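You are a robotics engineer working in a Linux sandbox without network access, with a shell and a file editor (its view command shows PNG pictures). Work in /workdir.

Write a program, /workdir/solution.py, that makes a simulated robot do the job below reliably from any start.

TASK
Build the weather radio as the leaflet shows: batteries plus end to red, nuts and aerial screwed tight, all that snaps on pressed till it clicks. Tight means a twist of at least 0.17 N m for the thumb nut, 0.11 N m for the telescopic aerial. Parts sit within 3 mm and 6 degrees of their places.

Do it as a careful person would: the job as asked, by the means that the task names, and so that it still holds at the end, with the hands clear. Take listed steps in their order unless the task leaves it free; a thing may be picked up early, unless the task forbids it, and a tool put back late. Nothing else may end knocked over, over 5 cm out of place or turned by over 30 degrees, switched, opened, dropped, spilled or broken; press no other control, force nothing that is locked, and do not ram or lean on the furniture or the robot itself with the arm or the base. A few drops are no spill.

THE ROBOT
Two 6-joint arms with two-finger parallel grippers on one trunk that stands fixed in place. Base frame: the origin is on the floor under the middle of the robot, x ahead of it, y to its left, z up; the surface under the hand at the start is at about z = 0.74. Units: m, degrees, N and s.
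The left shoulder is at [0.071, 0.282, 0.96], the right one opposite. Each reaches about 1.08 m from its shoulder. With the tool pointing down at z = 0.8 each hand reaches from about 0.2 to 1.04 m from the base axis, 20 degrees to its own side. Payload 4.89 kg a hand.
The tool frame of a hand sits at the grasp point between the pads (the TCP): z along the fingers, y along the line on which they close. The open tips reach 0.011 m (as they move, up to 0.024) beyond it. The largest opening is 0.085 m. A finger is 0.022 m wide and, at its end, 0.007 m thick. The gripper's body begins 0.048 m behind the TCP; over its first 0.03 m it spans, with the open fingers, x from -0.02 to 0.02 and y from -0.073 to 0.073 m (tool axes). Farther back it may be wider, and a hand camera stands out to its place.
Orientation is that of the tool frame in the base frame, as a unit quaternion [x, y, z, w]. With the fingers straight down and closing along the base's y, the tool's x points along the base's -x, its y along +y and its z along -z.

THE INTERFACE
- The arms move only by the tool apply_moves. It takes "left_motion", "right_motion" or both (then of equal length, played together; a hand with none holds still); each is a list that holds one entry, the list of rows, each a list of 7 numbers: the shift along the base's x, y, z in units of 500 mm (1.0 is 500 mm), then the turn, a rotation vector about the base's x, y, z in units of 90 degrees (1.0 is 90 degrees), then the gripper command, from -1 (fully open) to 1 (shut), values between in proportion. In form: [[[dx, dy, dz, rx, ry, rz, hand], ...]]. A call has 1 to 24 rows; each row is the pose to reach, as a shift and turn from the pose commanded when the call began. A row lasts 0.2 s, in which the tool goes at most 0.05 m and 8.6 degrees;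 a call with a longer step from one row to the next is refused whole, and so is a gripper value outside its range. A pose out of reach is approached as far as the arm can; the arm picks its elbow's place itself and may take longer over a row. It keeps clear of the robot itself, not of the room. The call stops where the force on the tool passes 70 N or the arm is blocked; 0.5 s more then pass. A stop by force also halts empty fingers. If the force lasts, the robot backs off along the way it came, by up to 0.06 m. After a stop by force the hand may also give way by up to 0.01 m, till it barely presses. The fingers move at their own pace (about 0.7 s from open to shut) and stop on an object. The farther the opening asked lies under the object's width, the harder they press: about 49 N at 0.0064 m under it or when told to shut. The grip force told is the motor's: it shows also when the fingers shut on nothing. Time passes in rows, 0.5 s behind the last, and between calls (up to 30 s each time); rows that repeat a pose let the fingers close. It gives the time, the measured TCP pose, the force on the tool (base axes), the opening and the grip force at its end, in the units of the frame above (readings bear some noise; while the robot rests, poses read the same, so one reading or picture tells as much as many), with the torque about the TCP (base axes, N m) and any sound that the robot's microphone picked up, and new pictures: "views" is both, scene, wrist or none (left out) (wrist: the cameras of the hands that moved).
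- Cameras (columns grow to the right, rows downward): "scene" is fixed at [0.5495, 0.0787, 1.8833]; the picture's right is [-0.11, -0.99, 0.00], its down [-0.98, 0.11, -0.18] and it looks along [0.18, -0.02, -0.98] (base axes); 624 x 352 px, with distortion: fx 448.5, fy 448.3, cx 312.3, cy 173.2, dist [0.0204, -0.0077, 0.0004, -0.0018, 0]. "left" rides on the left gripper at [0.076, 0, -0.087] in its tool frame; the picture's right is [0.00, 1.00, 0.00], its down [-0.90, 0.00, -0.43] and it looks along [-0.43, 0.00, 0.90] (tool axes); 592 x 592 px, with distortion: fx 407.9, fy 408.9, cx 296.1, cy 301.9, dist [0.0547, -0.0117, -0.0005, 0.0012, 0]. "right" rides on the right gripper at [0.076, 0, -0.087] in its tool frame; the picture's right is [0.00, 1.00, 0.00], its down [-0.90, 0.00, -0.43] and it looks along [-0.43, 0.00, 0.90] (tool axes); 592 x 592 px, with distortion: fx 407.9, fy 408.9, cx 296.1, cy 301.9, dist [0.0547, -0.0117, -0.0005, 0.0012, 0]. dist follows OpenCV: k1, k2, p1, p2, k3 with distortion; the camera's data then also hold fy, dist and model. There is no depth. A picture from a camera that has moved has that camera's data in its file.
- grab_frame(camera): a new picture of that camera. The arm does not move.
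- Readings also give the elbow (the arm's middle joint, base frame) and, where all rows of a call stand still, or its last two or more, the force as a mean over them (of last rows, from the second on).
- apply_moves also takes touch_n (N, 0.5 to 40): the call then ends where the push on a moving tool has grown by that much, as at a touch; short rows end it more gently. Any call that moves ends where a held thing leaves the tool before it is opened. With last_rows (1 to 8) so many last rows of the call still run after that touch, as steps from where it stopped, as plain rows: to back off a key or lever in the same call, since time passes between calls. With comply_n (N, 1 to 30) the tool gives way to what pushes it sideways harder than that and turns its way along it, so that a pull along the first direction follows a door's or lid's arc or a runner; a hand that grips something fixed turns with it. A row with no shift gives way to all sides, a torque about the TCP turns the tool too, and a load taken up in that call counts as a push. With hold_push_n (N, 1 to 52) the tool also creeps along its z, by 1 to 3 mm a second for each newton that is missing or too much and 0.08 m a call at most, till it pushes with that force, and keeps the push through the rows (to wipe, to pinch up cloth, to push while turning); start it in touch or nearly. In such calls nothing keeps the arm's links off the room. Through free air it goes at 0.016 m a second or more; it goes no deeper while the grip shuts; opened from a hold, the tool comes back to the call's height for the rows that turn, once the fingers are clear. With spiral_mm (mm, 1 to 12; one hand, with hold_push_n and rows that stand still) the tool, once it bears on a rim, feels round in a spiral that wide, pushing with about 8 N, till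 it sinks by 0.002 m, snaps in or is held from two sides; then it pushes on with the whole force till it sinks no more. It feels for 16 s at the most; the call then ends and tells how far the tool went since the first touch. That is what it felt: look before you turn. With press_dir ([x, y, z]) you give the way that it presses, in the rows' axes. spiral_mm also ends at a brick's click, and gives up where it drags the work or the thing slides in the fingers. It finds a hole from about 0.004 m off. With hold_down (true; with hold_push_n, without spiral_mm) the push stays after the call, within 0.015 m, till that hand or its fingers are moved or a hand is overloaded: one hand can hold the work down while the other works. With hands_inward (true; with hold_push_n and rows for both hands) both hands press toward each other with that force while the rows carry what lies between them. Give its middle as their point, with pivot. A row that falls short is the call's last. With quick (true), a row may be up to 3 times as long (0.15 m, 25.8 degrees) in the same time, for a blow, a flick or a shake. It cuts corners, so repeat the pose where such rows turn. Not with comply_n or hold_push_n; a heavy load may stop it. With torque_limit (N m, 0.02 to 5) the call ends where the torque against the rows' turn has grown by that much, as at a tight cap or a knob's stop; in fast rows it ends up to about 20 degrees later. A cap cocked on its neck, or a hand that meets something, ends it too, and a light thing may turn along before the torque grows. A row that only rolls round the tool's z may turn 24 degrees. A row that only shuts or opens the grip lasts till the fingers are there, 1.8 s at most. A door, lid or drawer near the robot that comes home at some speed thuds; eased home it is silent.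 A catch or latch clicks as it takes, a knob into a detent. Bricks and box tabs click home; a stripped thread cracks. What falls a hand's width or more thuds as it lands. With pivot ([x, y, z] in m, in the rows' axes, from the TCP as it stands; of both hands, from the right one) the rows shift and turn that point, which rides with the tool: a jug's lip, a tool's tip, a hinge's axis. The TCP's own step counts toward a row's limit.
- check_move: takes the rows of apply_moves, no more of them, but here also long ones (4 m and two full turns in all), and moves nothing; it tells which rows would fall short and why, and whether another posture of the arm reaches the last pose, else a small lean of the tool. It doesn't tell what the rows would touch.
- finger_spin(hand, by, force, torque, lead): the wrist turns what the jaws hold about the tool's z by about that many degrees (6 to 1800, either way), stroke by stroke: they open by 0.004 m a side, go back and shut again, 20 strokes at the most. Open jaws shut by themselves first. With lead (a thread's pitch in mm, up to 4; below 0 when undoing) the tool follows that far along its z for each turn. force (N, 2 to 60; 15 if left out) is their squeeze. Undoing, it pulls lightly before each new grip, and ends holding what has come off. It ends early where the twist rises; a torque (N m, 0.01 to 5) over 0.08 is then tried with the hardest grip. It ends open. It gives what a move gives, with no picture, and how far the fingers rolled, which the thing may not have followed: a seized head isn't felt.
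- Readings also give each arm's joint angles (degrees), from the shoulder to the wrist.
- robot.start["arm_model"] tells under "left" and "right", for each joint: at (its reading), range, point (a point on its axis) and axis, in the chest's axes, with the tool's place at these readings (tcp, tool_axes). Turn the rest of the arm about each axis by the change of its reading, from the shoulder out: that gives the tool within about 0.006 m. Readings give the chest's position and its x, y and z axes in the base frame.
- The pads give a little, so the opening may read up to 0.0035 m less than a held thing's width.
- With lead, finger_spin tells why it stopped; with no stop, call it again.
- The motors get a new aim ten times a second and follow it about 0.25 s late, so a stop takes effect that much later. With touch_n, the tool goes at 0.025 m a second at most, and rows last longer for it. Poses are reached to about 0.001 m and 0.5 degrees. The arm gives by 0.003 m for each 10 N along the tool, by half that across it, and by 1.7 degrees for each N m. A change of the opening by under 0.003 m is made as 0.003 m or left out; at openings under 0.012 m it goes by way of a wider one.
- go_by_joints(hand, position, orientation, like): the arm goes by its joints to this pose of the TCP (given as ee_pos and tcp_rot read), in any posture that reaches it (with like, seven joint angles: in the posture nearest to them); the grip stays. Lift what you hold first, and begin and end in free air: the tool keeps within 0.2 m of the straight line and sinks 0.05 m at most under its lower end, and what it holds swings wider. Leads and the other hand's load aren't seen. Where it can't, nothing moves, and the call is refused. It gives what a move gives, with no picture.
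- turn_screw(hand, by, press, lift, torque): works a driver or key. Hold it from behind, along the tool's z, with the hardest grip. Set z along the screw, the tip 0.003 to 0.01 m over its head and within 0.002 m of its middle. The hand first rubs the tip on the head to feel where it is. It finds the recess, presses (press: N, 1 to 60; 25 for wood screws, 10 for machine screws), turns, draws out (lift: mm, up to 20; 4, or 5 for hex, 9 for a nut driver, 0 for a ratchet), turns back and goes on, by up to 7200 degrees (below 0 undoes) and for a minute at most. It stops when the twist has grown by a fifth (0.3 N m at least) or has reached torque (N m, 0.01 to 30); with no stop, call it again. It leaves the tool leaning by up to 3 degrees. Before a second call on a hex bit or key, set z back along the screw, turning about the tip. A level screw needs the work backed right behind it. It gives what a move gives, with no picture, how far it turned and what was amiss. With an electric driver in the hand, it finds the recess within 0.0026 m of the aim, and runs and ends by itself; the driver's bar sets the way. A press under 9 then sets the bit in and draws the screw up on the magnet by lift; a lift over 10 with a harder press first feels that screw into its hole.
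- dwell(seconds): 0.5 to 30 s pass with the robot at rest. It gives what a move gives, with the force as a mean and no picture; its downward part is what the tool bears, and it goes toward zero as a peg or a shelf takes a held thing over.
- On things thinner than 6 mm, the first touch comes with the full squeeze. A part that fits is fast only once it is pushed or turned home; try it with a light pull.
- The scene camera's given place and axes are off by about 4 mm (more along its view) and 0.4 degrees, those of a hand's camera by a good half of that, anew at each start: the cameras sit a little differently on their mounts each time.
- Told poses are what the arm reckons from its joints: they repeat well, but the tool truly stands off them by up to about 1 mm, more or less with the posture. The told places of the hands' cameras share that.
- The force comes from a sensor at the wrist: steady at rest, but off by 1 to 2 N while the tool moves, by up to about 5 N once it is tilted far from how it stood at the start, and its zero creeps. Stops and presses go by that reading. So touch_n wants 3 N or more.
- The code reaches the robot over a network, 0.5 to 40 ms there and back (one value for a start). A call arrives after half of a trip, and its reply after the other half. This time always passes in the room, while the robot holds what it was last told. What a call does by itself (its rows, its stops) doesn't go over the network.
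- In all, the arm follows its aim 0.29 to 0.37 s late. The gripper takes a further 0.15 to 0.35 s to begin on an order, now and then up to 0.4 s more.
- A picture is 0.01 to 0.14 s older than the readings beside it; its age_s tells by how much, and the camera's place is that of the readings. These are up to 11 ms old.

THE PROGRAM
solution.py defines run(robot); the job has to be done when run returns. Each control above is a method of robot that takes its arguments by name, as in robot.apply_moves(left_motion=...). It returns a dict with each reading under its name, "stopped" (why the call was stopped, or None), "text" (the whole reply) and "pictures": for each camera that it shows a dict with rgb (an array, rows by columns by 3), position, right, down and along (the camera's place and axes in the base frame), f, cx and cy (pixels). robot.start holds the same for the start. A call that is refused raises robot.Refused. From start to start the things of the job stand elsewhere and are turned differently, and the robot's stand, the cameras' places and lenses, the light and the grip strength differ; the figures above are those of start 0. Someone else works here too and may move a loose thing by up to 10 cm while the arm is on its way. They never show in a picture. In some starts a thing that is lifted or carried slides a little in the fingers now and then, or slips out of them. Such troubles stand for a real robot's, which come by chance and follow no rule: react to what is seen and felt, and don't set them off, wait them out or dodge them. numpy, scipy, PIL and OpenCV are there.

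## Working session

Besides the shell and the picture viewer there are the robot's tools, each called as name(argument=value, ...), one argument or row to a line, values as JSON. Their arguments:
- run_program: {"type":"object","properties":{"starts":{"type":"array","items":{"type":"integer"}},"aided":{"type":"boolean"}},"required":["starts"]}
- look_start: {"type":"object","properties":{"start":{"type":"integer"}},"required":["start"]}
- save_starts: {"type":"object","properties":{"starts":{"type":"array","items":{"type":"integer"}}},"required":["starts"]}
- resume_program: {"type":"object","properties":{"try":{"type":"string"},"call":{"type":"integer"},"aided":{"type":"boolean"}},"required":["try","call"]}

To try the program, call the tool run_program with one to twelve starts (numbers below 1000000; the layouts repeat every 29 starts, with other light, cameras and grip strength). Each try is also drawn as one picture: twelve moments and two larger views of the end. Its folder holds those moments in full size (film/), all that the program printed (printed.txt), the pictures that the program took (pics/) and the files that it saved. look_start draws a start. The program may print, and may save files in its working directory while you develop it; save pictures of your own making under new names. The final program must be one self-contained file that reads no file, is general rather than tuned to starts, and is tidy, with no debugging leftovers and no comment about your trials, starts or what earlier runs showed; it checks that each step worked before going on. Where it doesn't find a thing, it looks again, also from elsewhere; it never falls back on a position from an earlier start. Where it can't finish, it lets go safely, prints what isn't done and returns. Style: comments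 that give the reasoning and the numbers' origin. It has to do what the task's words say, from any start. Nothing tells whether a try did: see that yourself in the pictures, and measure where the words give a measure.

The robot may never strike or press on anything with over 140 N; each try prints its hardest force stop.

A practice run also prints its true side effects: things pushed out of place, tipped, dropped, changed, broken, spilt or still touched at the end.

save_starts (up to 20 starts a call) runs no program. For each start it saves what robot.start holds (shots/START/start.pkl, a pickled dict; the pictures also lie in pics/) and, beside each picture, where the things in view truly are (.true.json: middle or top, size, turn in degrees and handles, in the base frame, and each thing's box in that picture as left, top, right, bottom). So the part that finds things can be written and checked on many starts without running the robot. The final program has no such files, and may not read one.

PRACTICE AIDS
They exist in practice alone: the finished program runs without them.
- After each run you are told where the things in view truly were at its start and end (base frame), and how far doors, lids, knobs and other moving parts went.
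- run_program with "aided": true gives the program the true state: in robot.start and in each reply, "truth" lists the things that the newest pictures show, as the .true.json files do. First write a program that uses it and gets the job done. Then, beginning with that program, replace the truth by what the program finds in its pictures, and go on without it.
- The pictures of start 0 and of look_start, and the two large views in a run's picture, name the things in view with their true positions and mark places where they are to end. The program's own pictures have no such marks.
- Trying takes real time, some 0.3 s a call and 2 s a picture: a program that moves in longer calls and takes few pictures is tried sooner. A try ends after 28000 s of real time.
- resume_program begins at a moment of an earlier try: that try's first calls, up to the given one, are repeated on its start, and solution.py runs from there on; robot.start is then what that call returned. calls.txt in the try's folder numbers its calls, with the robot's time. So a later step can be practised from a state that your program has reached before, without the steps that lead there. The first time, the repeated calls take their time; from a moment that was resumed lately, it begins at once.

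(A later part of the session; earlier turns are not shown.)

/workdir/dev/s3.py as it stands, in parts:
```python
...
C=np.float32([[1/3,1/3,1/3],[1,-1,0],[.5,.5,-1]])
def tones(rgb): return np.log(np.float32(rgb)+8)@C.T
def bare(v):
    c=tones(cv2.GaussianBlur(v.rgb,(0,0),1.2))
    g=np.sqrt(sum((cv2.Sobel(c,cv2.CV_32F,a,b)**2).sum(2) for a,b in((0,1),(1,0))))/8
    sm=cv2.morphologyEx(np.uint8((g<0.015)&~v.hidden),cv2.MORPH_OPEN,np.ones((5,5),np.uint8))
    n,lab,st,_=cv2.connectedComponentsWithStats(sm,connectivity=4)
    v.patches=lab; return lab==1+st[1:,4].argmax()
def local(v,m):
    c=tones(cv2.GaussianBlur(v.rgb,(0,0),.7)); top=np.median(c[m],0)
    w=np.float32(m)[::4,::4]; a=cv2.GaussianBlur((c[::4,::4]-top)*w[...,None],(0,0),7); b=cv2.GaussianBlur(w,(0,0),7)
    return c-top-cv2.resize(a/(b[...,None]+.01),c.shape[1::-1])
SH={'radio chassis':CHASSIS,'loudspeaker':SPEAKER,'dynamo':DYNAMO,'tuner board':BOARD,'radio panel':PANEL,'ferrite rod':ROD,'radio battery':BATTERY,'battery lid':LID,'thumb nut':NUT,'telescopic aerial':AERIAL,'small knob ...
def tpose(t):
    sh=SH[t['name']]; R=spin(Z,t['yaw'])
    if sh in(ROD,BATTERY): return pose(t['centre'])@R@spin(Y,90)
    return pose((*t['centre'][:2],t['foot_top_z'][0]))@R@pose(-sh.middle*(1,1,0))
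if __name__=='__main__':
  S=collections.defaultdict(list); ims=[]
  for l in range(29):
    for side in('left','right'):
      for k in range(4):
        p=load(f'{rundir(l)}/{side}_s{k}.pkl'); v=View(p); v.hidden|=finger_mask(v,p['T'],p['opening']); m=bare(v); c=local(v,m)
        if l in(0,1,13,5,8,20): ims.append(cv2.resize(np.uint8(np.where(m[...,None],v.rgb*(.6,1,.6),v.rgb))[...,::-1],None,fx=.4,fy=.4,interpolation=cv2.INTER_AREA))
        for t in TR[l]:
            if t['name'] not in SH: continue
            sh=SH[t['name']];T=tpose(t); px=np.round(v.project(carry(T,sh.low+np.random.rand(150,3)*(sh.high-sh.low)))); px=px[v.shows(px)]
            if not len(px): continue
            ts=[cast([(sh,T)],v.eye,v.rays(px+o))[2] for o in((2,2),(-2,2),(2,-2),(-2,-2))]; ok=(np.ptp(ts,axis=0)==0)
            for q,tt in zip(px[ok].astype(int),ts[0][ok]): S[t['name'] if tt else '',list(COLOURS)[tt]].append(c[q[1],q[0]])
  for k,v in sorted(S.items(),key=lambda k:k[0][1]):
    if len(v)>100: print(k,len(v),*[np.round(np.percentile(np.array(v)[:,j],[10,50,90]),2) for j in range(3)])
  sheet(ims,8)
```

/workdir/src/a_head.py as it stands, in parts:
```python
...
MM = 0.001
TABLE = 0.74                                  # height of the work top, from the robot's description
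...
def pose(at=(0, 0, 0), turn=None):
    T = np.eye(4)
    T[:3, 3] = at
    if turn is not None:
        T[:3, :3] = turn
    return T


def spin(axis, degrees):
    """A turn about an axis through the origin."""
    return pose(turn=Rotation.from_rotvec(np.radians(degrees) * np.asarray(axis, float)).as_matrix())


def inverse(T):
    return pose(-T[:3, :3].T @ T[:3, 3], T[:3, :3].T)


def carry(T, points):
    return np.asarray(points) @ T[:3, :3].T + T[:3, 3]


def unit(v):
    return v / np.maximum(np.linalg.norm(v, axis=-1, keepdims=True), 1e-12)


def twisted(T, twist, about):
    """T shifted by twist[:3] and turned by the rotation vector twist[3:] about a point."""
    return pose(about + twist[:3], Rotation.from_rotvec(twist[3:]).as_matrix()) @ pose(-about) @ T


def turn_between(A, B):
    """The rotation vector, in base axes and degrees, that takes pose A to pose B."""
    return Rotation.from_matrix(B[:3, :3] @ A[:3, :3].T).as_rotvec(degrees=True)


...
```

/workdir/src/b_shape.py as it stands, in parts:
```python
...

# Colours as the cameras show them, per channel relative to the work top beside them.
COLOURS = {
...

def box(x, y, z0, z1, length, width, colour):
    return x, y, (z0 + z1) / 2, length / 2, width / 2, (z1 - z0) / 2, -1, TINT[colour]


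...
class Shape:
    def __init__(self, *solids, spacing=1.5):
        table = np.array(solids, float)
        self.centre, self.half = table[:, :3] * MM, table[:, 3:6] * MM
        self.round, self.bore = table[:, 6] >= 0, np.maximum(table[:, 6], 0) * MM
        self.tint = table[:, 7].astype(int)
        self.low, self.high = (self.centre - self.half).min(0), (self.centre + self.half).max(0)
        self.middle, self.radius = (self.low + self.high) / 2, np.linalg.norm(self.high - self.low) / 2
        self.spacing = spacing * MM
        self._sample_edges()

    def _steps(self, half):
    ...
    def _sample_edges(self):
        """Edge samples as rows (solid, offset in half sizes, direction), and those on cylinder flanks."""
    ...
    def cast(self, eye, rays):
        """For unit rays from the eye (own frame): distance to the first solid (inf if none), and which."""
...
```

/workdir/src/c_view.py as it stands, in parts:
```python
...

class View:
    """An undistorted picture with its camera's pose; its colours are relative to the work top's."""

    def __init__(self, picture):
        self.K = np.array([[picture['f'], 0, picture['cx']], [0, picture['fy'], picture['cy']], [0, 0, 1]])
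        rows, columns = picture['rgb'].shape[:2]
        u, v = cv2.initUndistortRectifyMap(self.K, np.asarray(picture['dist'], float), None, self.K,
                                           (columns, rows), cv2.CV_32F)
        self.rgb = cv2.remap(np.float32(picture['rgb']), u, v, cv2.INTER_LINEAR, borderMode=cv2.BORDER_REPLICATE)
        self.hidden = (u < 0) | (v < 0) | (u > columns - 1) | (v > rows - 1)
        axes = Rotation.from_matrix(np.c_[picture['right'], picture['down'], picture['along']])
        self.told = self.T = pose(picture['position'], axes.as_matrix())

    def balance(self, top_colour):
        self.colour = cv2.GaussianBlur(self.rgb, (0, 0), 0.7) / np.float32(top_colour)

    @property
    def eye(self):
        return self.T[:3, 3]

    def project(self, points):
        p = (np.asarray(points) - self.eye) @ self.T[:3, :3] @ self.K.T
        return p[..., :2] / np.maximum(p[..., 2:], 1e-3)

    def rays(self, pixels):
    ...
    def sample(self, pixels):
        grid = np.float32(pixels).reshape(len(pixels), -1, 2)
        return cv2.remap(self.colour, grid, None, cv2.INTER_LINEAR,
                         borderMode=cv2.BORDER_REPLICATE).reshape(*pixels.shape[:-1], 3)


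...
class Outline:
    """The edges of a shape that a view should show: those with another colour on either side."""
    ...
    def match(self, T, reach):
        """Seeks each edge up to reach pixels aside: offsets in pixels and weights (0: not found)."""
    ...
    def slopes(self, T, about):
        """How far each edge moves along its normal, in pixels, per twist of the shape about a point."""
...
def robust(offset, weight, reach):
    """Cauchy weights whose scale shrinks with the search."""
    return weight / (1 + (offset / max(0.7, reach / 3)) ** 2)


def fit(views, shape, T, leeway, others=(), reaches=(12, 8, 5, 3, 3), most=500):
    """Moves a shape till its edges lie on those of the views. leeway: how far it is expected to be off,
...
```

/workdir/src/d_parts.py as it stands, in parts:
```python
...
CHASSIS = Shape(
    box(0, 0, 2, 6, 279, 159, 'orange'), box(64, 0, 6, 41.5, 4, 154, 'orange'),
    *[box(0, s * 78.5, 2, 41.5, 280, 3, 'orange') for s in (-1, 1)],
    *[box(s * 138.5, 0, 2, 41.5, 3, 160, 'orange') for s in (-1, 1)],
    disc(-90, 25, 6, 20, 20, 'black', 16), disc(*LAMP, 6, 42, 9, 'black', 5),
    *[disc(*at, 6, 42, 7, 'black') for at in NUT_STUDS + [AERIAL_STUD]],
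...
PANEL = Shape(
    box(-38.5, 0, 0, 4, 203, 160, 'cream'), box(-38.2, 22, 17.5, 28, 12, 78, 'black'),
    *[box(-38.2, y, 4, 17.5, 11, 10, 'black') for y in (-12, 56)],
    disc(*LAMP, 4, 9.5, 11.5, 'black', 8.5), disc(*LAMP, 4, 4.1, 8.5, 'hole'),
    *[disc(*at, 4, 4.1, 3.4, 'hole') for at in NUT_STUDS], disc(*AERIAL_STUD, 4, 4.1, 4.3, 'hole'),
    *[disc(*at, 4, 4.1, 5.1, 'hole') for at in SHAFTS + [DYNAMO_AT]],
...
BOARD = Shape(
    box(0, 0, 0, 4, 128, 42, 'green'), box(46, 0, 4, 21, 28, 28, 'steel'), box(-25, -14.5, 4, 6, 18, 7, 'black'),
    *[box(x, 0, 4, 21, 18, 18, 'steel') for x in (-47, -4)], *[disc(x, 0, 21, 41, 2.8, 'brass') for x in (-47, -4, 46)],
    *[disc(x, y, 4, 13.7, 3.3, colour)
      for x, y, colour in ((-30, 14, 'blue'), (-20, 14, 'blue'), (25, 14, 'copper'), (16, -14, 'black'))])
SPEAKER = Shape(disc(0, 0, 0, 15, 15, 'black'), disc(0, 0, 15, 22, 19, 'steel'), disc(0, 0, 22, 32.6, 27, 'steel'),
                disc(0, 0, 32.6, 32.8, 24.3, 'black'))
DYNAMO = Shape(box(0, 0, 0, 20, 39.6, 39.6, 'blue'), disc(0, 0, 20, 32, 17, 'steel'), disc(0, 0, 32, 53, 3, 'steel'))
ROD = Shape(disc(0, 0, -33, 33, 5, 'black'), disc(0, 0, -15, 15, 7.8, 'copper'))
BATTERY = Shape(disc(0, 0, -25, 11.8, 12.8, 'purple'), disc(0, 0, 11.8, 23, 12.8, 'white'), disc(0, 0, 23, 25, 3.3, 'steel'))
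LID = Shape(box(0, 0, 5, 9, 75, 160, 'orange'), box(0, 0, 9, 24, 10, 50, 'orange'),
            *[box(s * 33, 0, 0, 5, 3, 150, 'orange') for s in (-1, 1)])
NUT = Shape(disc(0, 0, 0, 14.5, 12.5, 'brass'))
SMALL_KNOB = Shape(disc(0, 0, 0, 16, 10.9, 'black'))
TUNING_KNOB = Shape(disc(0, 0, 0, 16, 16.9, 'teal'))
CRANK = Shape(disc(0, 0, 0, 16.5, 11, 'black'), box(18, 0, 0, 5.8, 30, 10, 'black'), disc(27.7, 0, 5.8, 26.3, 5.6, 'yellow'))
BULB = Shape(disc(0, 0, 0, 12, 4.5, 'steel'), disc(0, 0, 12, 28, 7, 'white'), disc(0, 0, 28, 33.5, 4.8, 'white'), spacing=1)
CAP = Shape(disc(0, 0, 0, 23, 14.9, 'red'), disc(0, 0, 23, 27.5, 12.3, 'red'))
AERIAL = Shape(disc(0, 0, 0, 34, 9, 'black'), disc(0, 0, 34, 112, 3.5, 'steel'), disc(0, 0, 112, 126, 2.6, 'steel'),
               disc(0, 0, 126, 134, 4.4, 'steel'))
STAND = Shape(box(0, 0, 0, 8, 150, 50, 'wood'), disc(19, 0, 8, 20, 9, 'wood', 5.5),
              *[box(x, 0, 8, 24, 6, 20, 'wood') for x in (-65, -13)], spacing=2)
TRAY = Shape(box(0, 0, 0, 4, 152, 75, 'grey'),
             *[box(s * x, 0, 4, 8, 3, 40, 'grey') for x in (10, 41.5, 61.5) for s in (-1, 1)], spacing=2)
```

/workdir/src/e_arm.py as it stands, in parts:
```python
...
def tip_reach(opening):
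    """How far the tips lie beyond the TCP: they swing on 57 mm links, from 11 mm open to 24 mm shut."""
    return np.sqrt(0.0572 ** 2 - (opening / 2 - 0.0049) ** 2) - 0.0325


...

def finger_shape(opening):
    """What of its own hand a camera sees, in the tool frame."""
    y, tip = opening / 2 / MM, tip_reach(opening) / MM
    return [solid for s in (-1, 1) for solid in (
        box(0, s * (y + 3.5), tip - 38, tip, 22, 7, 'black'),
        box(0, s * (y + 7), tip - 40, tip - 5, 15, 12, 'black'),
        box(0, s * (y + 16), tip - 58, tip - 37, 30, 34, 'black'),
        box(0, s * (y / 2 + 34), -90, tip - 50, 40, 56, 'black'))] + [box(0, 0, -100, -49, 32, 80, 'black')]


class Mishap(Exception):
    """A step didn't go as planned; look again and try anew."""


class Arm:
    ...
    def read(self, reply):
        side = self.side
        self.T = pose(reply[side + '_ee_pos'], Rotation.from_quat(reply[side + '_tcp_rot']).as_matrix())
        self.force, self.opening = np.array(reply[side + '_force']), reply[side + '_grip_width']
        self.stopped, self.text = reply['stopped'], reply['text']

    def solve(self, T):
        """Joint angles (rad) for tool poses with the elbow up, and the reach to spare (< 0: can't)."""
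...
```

View /workdir/dev/m.png

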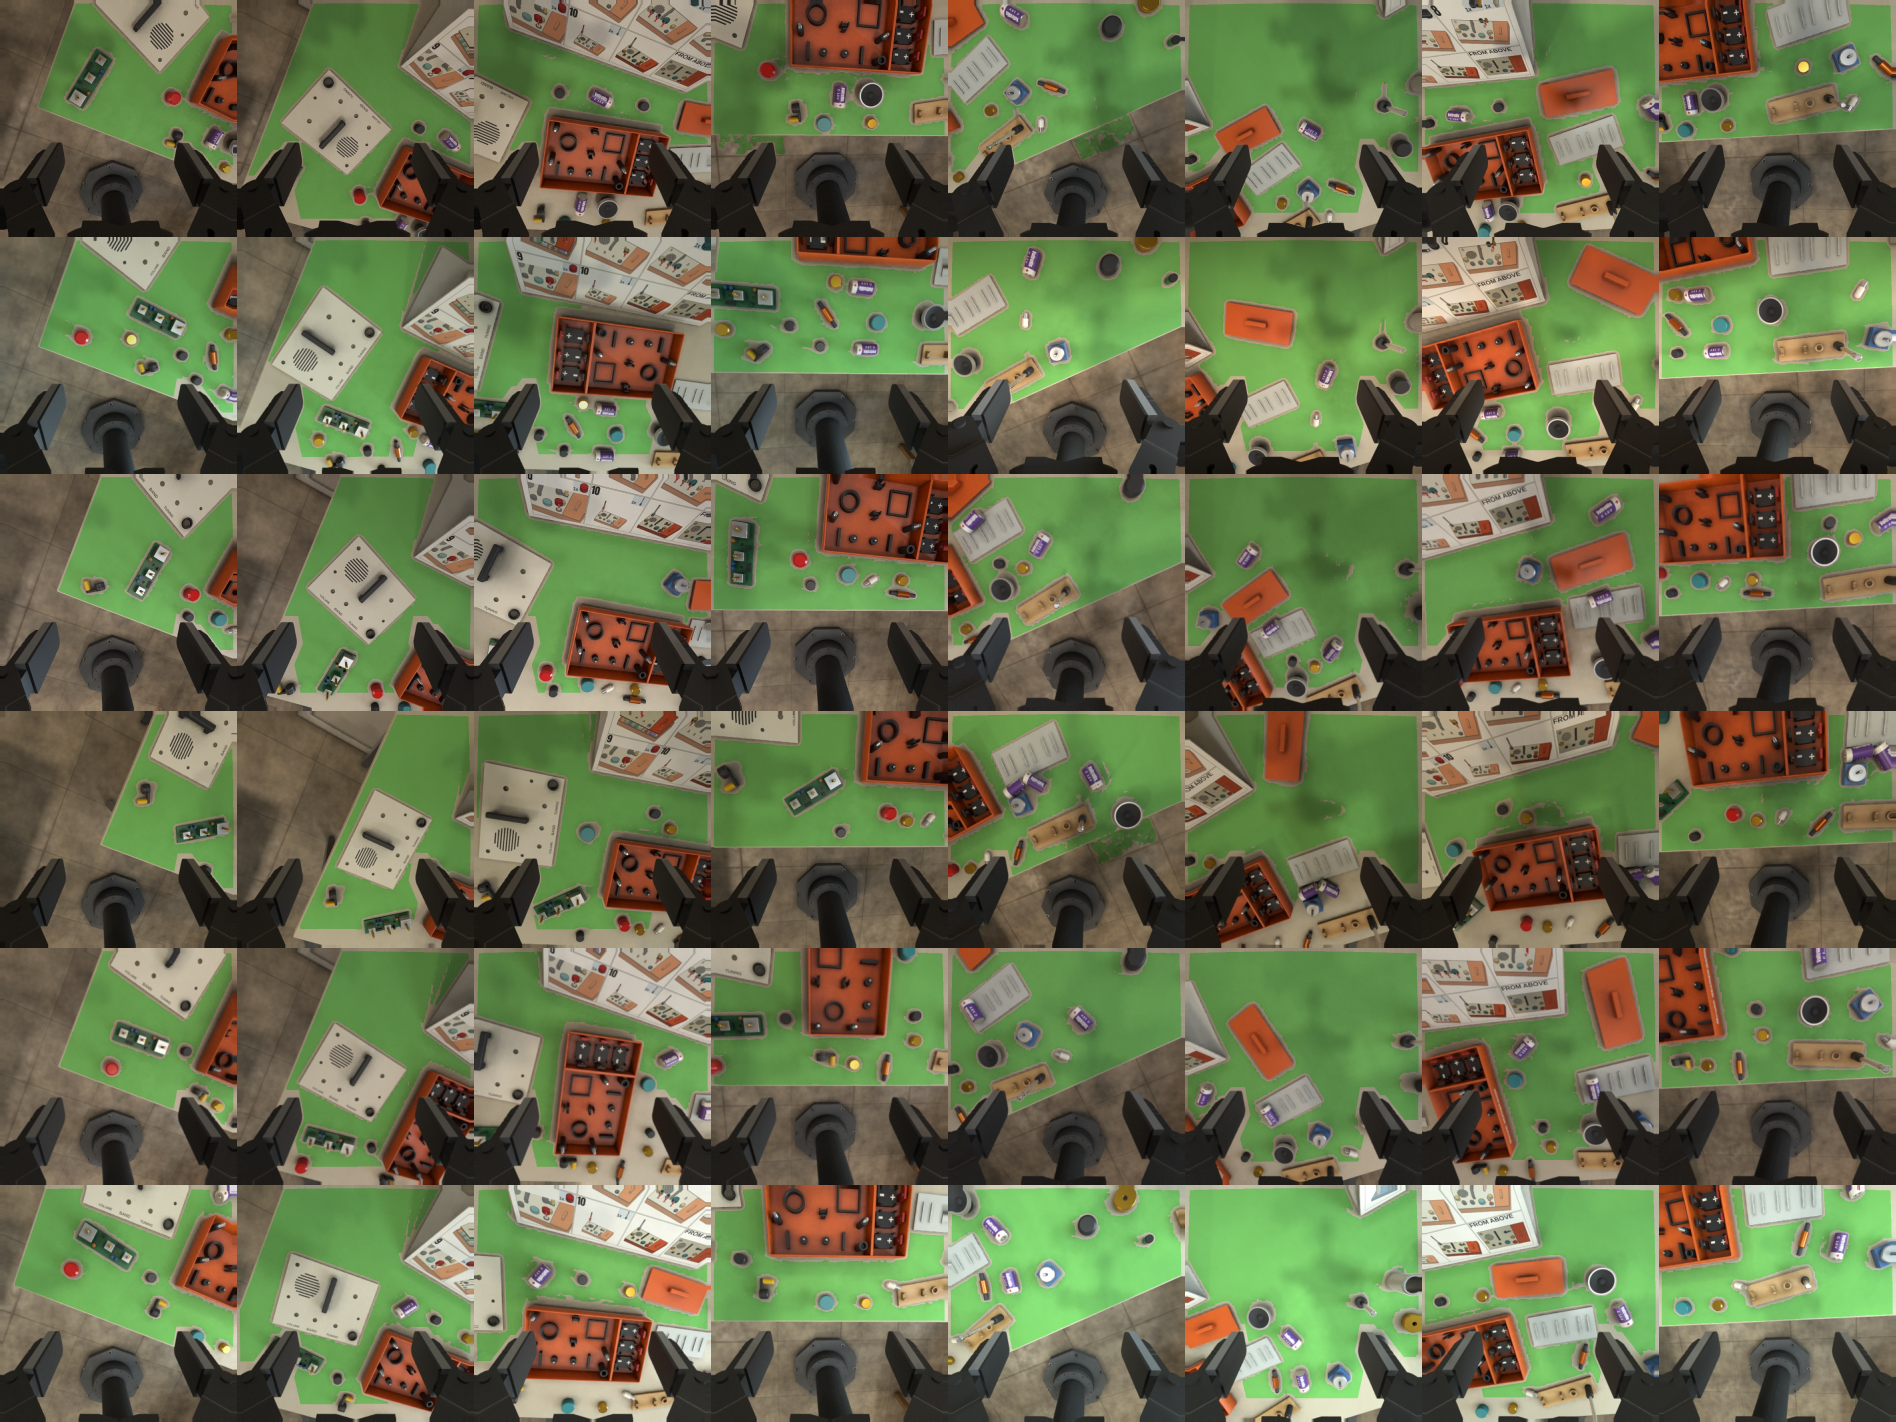

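```bash
cd /workdir && python - <<'E'
import re
s=open('src/b_shape.py').read()
a=s.index('# Colours as the cameras'); b=s.index('def box(')
s=s[:a]+'''# A tone is the log of brightness, of red over green and of yellow over blue, each relative to the work
# top beside it; that takes out the light and the camera's cast. Listed: the usual tone and its spread.
TONE = np.float32([[1 / 3, 1 / 3, 1 / 3], [1, -1, 0], [0.5, 0.5, -1]])
COLOURS = {
    'top': (-0.03, 0.01, 0.01, 0.25, 0.06, 0.08), 'hole': (-0.7, 0, 0, 0.5, 0.3, 0.3),
    'black': (-1.05, -0.04, -0.12, 0.35, 0.12, 0.2), 'grey': (0.04, -0.05, -0.14, 0.15, 0.04, 0.06),
    'steel': (-0.12, -0.04, -0.11, 0.5, 0.07, 0.1), 'white': (0.25, -0.03, -0.1, 0.2, 0.05, 0.08),
    'cream': (0.18, -0.03, -0.06, 0.12, 0.04, 0.05), 'wood': (-0.12, 0.2, 0.42, 0.25, 0.07, 0.12),
    'orange': (-0.55, 0.68, 0.75, 0.45, 0.17, 0.27), 'red': (-0.9, 1.2, 0.7, 0.45, 0.28, 0.25),
    'yellow': (-0.35, 0.18, 1.05, 0.35, 0.12, 0.35), 'brass': (-0.5, 0.18, 0.95, 0.55, 0.12, 0.35),
    'copper': (-0.75, 0.55, 0.98, 0.5, 0.17, 0.35), 'green': (-0.9, -0.48, -0.05, 0.35, 0.22, 0.12),
    'teal': (-0.42, -0.62, -0.47, 0.35, 0.17, 0.14), 'blue': (-0.55, -0.34, -0.6, 0.35, 0.15, 0.2),
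    'purple': (-0.45, 0.15, -0.48, 0.5, 0.15, 0.22),
}
TINT = {name: i for i, name in enumerate(COLOURS)}
TONES, SPREADS = np.hsplit(np.float32(list(COLOURS.values())), 2)
PALETTE = np.exp(TONES @ np.linalg.inv(TONE).T)


'''+s[b:]
s=s.replace('''        self.spacing = spacing * MM
        self._sample_edges()
''','''        self.corners = np.array(list(itertools.product((-1, 1), repeat=3))) * self.half[:, None] + self.centre[:, None]
        self.spacing = spacing * MM
        self._sample_edges()
''')
open('src/b_shape.py','w').write(s)

s=open('src/c_view.py').read()
a=s.index('class View:'); b=s.index('    @property')
s=s[:a]+'''def tones(rgb):
    return cv2.transform(cv2.log(rgb + 8), TONE)          # the 8 keeps the grain of dark pixels in bounds


class View:
    """An undistorted picture of a hand camera, with the camera's pose and its own fingers masked."""

    def __init__(self, picture, arm):
        self.arm = arm
        self.K = np.array([[picture['f'], 0, picture['cx']], [0, picture['fy'], picture['cy']], [0, 0, 1]])
        rows, columns = picture['rgb'].shape[:2]
        u, v = cv2.initUndistortRectifyMap(self.K, np.asarray(picture['dist'], float), None, self.K,
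                                           (columns, rows), cv2.CV_32F)
        rgb = cv2.remap(np.float32(picture['rgb']), u, v, cv2.INTER_LINEAR, borderMode=cv2.BORDER_REPLICATE)
        self.rgb = cv2.GaussianBlur(rgb, (0, 0), 0.7)
        axes = Rotation.from_matrix(np.c_[picture['right'], picture['down'], picture['along']])
        self.told = pose(picture['position'], axes.as_matrix())
        self.T = self.told @ arm.mount_error
        self.hidden = (u < 0) | (v < 0) | (u > columns - 1) | (v > rows - 1)
        self.hidden |= self.covered([(finger_shape(arm.opening), arm.T)], 3)
        self.bare = self.tone = None

    def covered(self, bodies, margin):
        """The pixels that the bodies may cover, widened by margin pixels."""
        mask = np.zeros(self.rgb.shape[:2], np.uint8)
        for shape, T in bodies:
            for corners in np.clip(self.project(carry(T, shape.corners)), -9999, 9999):
                cv2.fillConvexPoly(mask, cv2.convexHull(np.int32(np.round(corners))), 1)
        return cv2.dilate(mask, np.ones((2 * margin + 1,) * 2, np.uint8)) > 0

    def find_top(self):
        """Marks the bare work top, which is the widest smooth patch: shadows on it are soft, its tone
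        changes by 0.005 a pixel or so, while the faintest rim of a thing makes 0.03."""
        soft = tones(cv2.GaussianBlur(self.rgb, (0, 0), 1))
        slope = sum((cv2.Sobel(soft, cv2.CV_32F, *way) ** 2).sum(2) for way in ((0, 1), (1, 0))) ** 0.5 / 8
        smooth = cv2.morphologyEx(np.uint8((slope < 0.015) & ~self.hidden), cv2.MORPH_OPEN, np.ones((5, 5), np.uint8))
        _, patches, stats, _ = cv2.connectedComponentsWithStats(smooth, connectivity=4)
        self.bare = patches == 1 + stats[1:, cv2.CC_STAT_AREA].argmax()
        return np.median(self.rgb[self.bare], 0)

    def likeness(self, tint):
        """How well each pixel goes with a colour, 0 to 1, judged against the bare top around it."""
        if self.tone is None:
            self.tone = tones(self.rgb) - tones(self.arm.top_colour[None, None])
            if self.bare is not None:
                bare = np.float32(self.bare[::4, ::4])
                light = cv2.GaussianBlur(self.tone[::4, ::4] * bare[..., None], (0, 0), 7)
                light /= cv2.GaussianBlur(bare, (0, 0), 7)[..., None] + 0.01
                self.tone -= cv2.resize(light, self.bare.shape[::-1])
        off = cv2.transform(self.tone, np.c_[np.diag(1 / SPREADS[tint]), -TONES[tint] / SPREADS[tint]])
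        return 1 / (1 + (cv2.transform(off * off, np.float32([[1, 1, 1]])) / 4) ** 2)

    def flattened(self, image, grid, z):
        """An image of this view as it falls on the grid's cells at a height; 0 where it is hidden."""
        plane = np.c_[grid.cell * X, grid.cell * Y, np.r_[grid.origin, z] - self.eye]
        return cv2.warpPerspective(np.float32(image) * ~self.hidden, self.K @ self.T[:3, :3].T @ plane, grid.size,
                                   flags=cv2.INTER_LINEAR | cv2.WARP_INVERSE_MAP)

'''+s[b:]
s=s.replace('''        return cv2.remap(self.colour, grid, None, cv2.INTER_LINEAR,
                         borderMode=cv2.BORDER_REPLICATE).reshape(*pixels.shape[:-1], 3)''','''        rgb = cv2.remap(self.rgb, grid, None, cv2.INTER_LINEAR, borderMode=cv2.BORDER_REPLICATE)
        return rgb.reshape(*pixels.shape[:-1], 3) / self.arm.top_colour''')
s+='''

def calibrate(views, arms, shape, T):
    """Finds how the hand cameras truly sit, from views of one shape that stands on the top. Returns its pose.
    The mounts are told to within some 3 mm and 0.3 degrees, which keeps the solution in bounds."""
    stiffness = 1 / np.square([0.02, 0.02, 3e-4, 1e-4, 1e-4, 0.1] + ([0.003] * 3 + [0.005] * 3) * len(arms))
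    moved = np.zeros(len(stiffness))
    for reach in (10, 7, 5, 3, 3):
        normal, pull = np.diag(stiffness), -stiffness * moved
        for view in views:
            outline = Outline(view, shape, T, most=800)
            offset, weight = outline.match(T, reach)
            J, first = np.zeros((len(offset), len(moved))), 6 + 6 * arms.index(view.arm)
            J[:, :6] = outline.slopes(T, T[:3, 3])
            J[:, first:first + 6] = -outline.slopes(T, view.eye) @ np.kron(np.eye(2), view.T[:3, :3])
            w = robust(offset, weight, reach) / 10
            normal, pull = normal + J.T @ (J * w[:, None]), pull + J.T @ (w * offset)
        step = np.linalg.solve(normal, pull)
        moved += step
        T = twisted(T, step[:6], T[:3, 3])
        for arm, twist in zip(arms, step[6:].reshape(-1, 6)):
            arm.mount_error = arm.mount_error @ twisted(np.eye(4), twist, np.zeros(3))
        for view in views:
            view.T = view.told @ view.arm.mount_error
    return T
'''
open('src/c_view.py','w').write(s)

s=open('src/e_arm.py').read()
a=s.index('def finger_shape'); b=s.index('class Mishap')
s=s[:a]+'''def finger_shape(opening):
    """What of its own hand a camera sees, in the tool frame."""
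    y, tip = opening / 2 / MM, tip_reach(opening) / MM
    return Shape(box(0, 0, -100, -49, 32, 80, 'black'), *[solid for s in (-1, 1) for solid in (
        box(0, s * (y + 3.5), tip - 38, tip, 22, 7, 'black'),
        box(0, s * (y + 7), tip - 40, tip - 5, 15, 12, 'black'),
        box(0, s * (y + 16), tip - 58, tip - 37, 30, 34, 'black'),
        box(0, s * (y / 2 + 34), -90, tip - 50, 40, 56, 'black'))], spacing=200)


'''+s[b:]
open('src/e_arm.py','w').write(s)
E
cat > src/f_kinds.py <<'E'

# ---------------------------------------------------------------------------------------------
# Kinds of things
# ---------------------------------------------------------------------------------------------

UPRIGHT, LYING, ON_EDGE = np.eye(4), spin(Y, 90), spin(X, 90)


class Kind:
    def __init__(self, name, shape, fold=1, rests=(UPRIGHT,), reversible=False):
        self.name, self.shape = name, shape
        self.symmetries = np.array([spin(Z, 360 * k / fold) @ flip for k in range(fold)
                                    for flip in (UPRIGHT, spin(X, 180))[:1 + reversible]])
        self.rests = [pose(-carry(R, shape.middle) * (1, 1, 0) - carry(R, shape.corners)[..., 2].min() * Z) @ R for R in rests]

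    def headings(self, rest, step):
        """The turns about the vertical in which a rest looks different."""
        fold = ((rest @ self.symmetries @ inverse(rest))[:, 2, 2] > 0.999).sum()
        return np.arange(0, 360 / fold - 1e-6, max(step, 15 * (fold > 4)))


KINDS = {k.name: k for k in (
    Kind('chassis', CHASSIS), Kind('panel', PANEL), Kind('lid', LID, 2), Kind('stand', STAND), Kind('tray', TRAY, 2),
    Kind('tuner board', BOARD), Kind('loudspeaker', SPEAKER, 24), Kind('dynamo', DYNAMO, 4),
    Kind('ferrite rod', ROD, 24, [LYING], True), Kind('battery', BATTERY, 24, [LYING]),
    Kind('tuning knob', TUNING_KNOB, 24), Kind('cap', CAP, 24), Kind('crank', CRANK, 1, [ON_EDGE]),
    Kind('thumb nut', NUT, 24), Kind('aerial', AERIAL, 24), Kind('small knob', SMALL_KNOB, 24),
    Kind('bulb', BULB, 24, [LYING]))}
COUNT = {'battery': 3, 'thumb nut': 2, 'small knob': 2}
E
cat > src/g_find.py <<'E'

# ---------------------------------------------------------------------------------------------
# Finding things
# ---------------------------------------------------------------------------------------------

class Grid:
    """Square cells on a level plane; a row holds one y."""

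    def __init__(self, low, high, cell):
        self.origin, self.cell = np.array(low[:2], float), cell
        self.size = tuple(int(n) + 1 for n in (np.array(high[:2]) - self.origin) / cell)

    def points(self, z):
        rows, columns = np.indices(self.size[::-1])
        return np.dstack([self.origin[0] + self.cell * columns, self.origin[1] + self.cell * rows, 0 * rows + z])

    def index(self, points):
        at = np.clip(np.round((points[..., :2] - self.origin) / self.cell).astype(int), 0, np.subtract(self.size, 1))
        return at[..., 1], at[..., 0]


def stencils(shape, rest, cell):
    """A resting shape seen from straight above, as (colour, height, mask) for each colour that shows,
    and last a band of what lies around it."""
    half = int((shape.radius + 0.012) / cell)
    grid = Grid([-half * cell] * 2, [(half + 0.5) * cell] * 2, cell)
    eye = 30 * Z
    rays = unit(grid.points(0).reshape(-1, 3) - eye)
    depth, body, tint = (a.reshape(grid.size) for a in cast([(shape, rest)], eye, rays))
    masks = [(t, np.median(eye[2] - depth[tint == t]), tint == t) for t in np.unique(tint[body == 0])]
    masks = [m for m in masks if m[2].sum() > 0.035 * (body == 0).sum() and m[0] != TINT['top']]
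    outside = cv2.distanceTransform(np.uint8(body < 0), cv2.DIST_L2, 3) * cell
    return masks + [(TINT['top'], max(masks, key=lambda m: m[2].sum())[1], (outside > 0.004) & (outside < 0.011))]


def guesses(views, kind, rest, low, high, level, most):
    """Poses between two corners where the views' colours best match a resting thing: (merit, pose) each."""
    grid = Grid(low, high, max(0.002, kind.shape.radius / 30))
    layers = []
    for tint, z, mask in stencils(kind.shape, rest, grid.cell):
        seen = sum(view.flattened(1, grid, level + z) for view in views)
        like = sum(view.flattened(view.likeness(tint), grid, level + z) for view in views)
        layers.append(((like + 0.05) / (seen + 0.2), np.float32(mask) / mask.sum()))
    best, turn = np.zeros(grid.size[::-1], np.float32), np.zeros(grid.size[::-1])
    middle = (len(layers[0][1]) - 1) / 2
    for heading in kind.headings(rest, np.clip(0.5 / kind.shape.radius, 5, 15)):
        M = cv2.getRotationMatrix2D((middle, middle), -float(heading), 1)
        means = [np.maximum(cv2.filter2D(like, -1, cv2.warpAffine(mask, M, mask.shape)), 1e-4) for like, mask in layers]
        merit = np.prod(means, 0) ** (1 / len(means))
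        turn[merit > best] = heading
        best = np.maximum(best, merit)
    found, points = [], grid.points(level)
    for _ in range(most):
        at = np.unravel_index(best.argmax(), best.shape)
        found.append((best[at], pose(points[at]) @ spin(Z, turn[at]) @ rest))
        cv2.circle(best, (int(at[1]), int(at[0])), int(0.6 * kind.shape.radius / grid.cell), 0, -1)
    return found
E
cat > dev/lib.py <<'E'
import glob,pickle,os,time,sys
for _f in sorted(glob.glob('/workdir/src/[a-z]_*.py')): exec(compile(open(_f).read(),_f,'exec'))
def load(f): return pickle.load(open(f,'rb'))
def rundir(l): return glob.glob(f'/workdir/runs/01[678]_start{l+29}')[0]
class FakeArm:
    def __init__(s,side): s.side=side; s.mount_error=np.eye(4); s.top_colour=None
def mkview(f,arm):
    p=load(f); arm.T,arm.opening=p['T'],p['opening']; return View(p,arm)
def survey_views(l):
    arms=[FakeArm('left'),FakeArm('right')]; V=[];Cv=[]
    for a in arms:
        vs=[mkview(f'{rundir(l)}/{a.side}_s{k}.pkl',a) for k in range(4)]; a.top_colour=np.median([v.find_top() for v in vs],0); V+=vs
        Cv+=[mkview(f'{rundir(l)}/{a.side}_c{k}.pkl',a) for k in range(3)]
    return arms,V,Cv
def draw(v,items,sc=2,crop=None,gamma=0.8):
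    im=cv2.resize((255*(np.clip(v.rgb,0,255)/255)**gamma).astype(np.uint8)[:,:,::-1],None,fx=sc,fy=sc,interpolation=cv2.INTER_CUBIC)
    allp=[]
    for it in items:
        shape,T=it[:2]; o=Outline(v,shape,T,it[2] if len(it)>2 else (),3000); px=v.project(carry(T,o.points)); off,w=o.match(T,3); allp.append(px)
        for p,a,b in zip(px,off,w):
            cv2.circle(im,tuple(np.round((p+0.5)*sc-0.5).astype(int)),1 if sc>1.5 else 0,(0,255,0) if b>0 and abs(a)<1.5 else (255,0,255),-1)
    if crop:
        c=np.vstack(allp); c=((c.min(0)+c.max(0))/2*sc).astype(int) if len(c) else np.array([300,300])*sc
        c=np.int32(c); im=cv2.copyMakeBorder(im,crop,crop,crop,crop,0)[c[1]:c[1]+2*crop,c[0]:c[0]+2*crop]
    return np.ascontiguousarray(im)
def sheet(ims,cols,f='/workdir/dev/m.png'):
    ims=list(ims)
    while len(ims)%cols: ims.append(ims[0]*0)
    cv2.imwrite(f,np.vstack([np.hstack(ims[i:i+cols]) for i in range(0,len(ims),cols)]))
def yaw(T): return np.degrees(np.arctan2(T[1,0],T[0,0]))
TRUE={'chassis':'radio chassis','panel':'radio panel','lid':'battery lid','battery':'radio battery','aerial':'telescopic aerial','crank':'winding crank','bulb':'alert lamp','cap':'lamp dome','stand':'parts rest','tray':'battery rest'}
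E
cat > dev/s4.py <<'E'
from lib import *
cv2.setNumThreads(1)
TR=load('truth.pkl')
for l in map(int,sys.argv[1:]):
    t0=time.time(); arms,V,Cv=survey_views(l); print('layout',l,round(time.time()-t0,1))
    for k in KINDS.values():
        t0=time.time(); n=COUNT.get(k.name,1)
        G=guesses(V,k,k.rests[0],(.52,-.68),(1.2,.58),TABLE+.008*(k.name=='aerial'),n+2); t1=time.time()
        out=[]
        for m,T in G:
            T2,sh=fit(V,k.shape,T,[.01,.01,.002,1e-3,1e-3,.2],reaches=(8,5,3),most=200); c=carry(T2,k.shape.middle)
            d=[np.linalg.norm(t['centre'][:2]-c[:2]) for t in TR[l] if t['name']==TRUE.get(k.name,k.name)]
            out.append(f"{m:.2f}/{sh:.2f} "+(f"d{min(d)*1000:.0f}" if d else str(np.round(c[:2],2))))
        print(f'  {k.name:12} {t1-t0:.1f} {time.time()-t1:.1f}s ',' | '.join(out))
        if k.name=='chassis':
            t0=time.time(); T=calibrate(V+Cv,arms,CHASSIS,G[0][1]); print('  cal',round(time.time()-t0,1),np.round(T[:3,3],4),round(yaw(T),2),[(np.round(a.mount_error[:3,3]*1000,1),np.round(turn_between(np.eye(4),a.mount_error),2)) for a in arms])
E
cd dev && export OPENBLAS_NUM_THREADS=1 && (python s4.py 0 > /tmp/a.txt 2>&1 & python s4.py 8 > /tmp/b.txt 2>&1; wait; cat /tmp/a.txt /tmp/b.txt)
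```

```text
layout 0 0.4
  chassis      0.5 0.3s  0.47/0.57 d2 | 0.41/0.07 d223 | 0.40/0.07 d99
  cal 0.8 [0.8152 0.0442 0.7382] -90.02 [(array([ 0.6,  1.3, -2.2]), array([-0.31, -0.16, -0.21])), (array([-2.3, -0.8, -4.2]), array([-0.02,  0.06,  0.17]))]
  panel        0.6 0.1s  0.77/0.92 d0 | 0.56/0.10 d80 | 0.53/0.05 d877
  lid          0.3 0.1s  0.84/0.95 d1 | 0.66/0.47 d52 | 0.65/0.47 d56
  stand        0.6 0.1s  0.72/0.91 [ 0.65 -0.19] | 0.60/0.46 [ 0.65 -0.14] | 0.58/0.50 [ 0.66 -0.24]
  tray         0.3 0.1s  0.91/0.88 [ 0.83 -0.22] | 0.78/0.42 [ 0.84 -0.26] | 0.69/0.31 [ 0.79 -0.18]
  tuner board  0.9 0.1s  0.80/0.89 d1 | 0.69/0.26 d51 | 0.65/0.32 d43
  loudspeaker  0.1 0.1s  0.85/0.65 d1 | 0.78/0.23 d540 | 0.65/0.10 d325
  dynamo       0.3 0.1s  0.73/0.85 d2 | 0.54/0.12 d32 | 0.54/0.12 d37
  ferrite rod  0.5 0.1s  0.78/0.88 d1 | 0.55/0.18 d569 | 0.51/0.17 d340
  battery      0.8 0.2s  0.75/0.76 d2 | 0.74/0.70 d0 | 0.73/0.71 d1 | 0.66/0.19 d16 | 0.62/0.14 d14
  tuning knob  0.1 0.1s  0.69/0.76 d2 | 0.55/0.75 d2 | 0.48/0.76 d2
  cap          0.1 0.1s  0.73/0.92 [0.73 0.23] | 0.57/0.82 [0.73 0.23] | 0.54/0.90 [0.73 0.23]
  crank        0.8 0.1s  0.74/0.73 [0.64 0.18] | 0.53/0.19 [0.63 0.17] | 0.53/0.11 [ 0.63 -0.02]
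  thumb nut    0.1 0.1s  0.82/0.96 d1 | 0.77/0.88 d1 | 0.67/0.88 d1 | 0.64/0.88 d1
  aerial       0.1 0.1s  0.78/0.17 d346 | 0.75/0.24 d648 | 0.75/0.70 d726
  small knob   0.1 0.1s  0.83/0.56 d516 | 0.83/0.95 d0 | 0.81/0.97 d1 | 0.75/0.94 d246
  bulb         0.8 0.1s  0.89/0.24 [0.91 0.25] | 0.89/0.15 [0.92 0.25] | 0.89/0.20 [0.89 0.25]
layout 8 0.4
  chassis      0.6 0.2s  0.51/0.59 d1 | 0.40/0.04 d102 | 0.38/0.09 d409
  cal 0.8 [ 0.8148 -0.1049  0.7382] -89.94 [(array([-1.2,  0.5,  1.7]), array([ 0.17, -0.23,  0.07])), (array([-1.8, -1.4,  3.4]), array([-0.11,  0.52, -0.28]))]
  panel        0.6 0.2s  0.78/0.85 d1 | 0.54/0.11 d85 | 0.53/0.10 d123
  lid          0.3 0.1s  0.71/0.49 d33 | 0.56/0.22 d86 | 0.54/0.60 d23
  stand        0.6 0.1s  0.72/0.94 [ 0.64 -0.36] | 0.60/0.49 [ 0.64 -0.3 ] | 0.55/0.61 [ 0.64 -0.4 ]
  tray         0.3 0.1s  0.82/0.77 [ 0.82 -0.37] | 0.73/0.45 [0.84 0.26] | 0.72/0.42 [ 0.81 -0.42]
  tuner board  0.9 0.2s  0.73/0.79 d1 | 0.67/0.40 d51 | 0.60/0.28 d43
  loudspeaker  0.1 0.1s  0.83/0.59 d1 | 0.69/0.15 d819 | 0.68/0.09 d842
  dynamo       0.3 0.1s  0.69/0.72 d1 | 0.50/0.12 d32 | 0.49/0.04 d430
  ferrite rod  0.5 0.1s  0.76/0.91 d1 | 0.52/0.16 d259 | 0.50/0.14 d365
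  battery      0.8 0.1s  0.77/0.87 d1 | 0.66/0.58 d1 | 0.66/0.52 d1 | 0.64/0.19 d24 | 0.64/0.71 d13
  tuning knob  0.1 0.1s  0.81/0.88 d0 | 0.58/0.88 d0 | 0.56/0.88 d0
  cap          0.1 0.1s  0.68/0.88 [ 0.67 -0.04] | 0.52/0.21 [ 0.68 -0.03] | 0.52/0.17 [ 0.68 -0.04]
  crank        0.8 0.1s  0.72/0.82 [0.73 0.31] | 0.57/0.15 [ 0.95 -0.08] | 0.56/0.13 [ 0.93 -0.11]
  thumb nut    0.1 0.1s  0.82/0.88 d1 | 0.82/0.86 d1 | 0.70/0.88 d1 | 0.67/0.88 d1
  aerial       0.1 0.1s  0.73/0.16 d481 | 0.73/0.25 d754 | 0.71/0.07 d749
  small knob   0.1 0.1s  0.83/0.94 d0 | 0.80/0.95 d1 | 0.77/0.81 d243 | 0.77/0.43 d300
  bulb         0.7 0.1s  0.91/0.22 [0.82 0.18] | 0.90/0.19 [0.81 0.18] | 0.90/0.10 [0.84 0.19]
```

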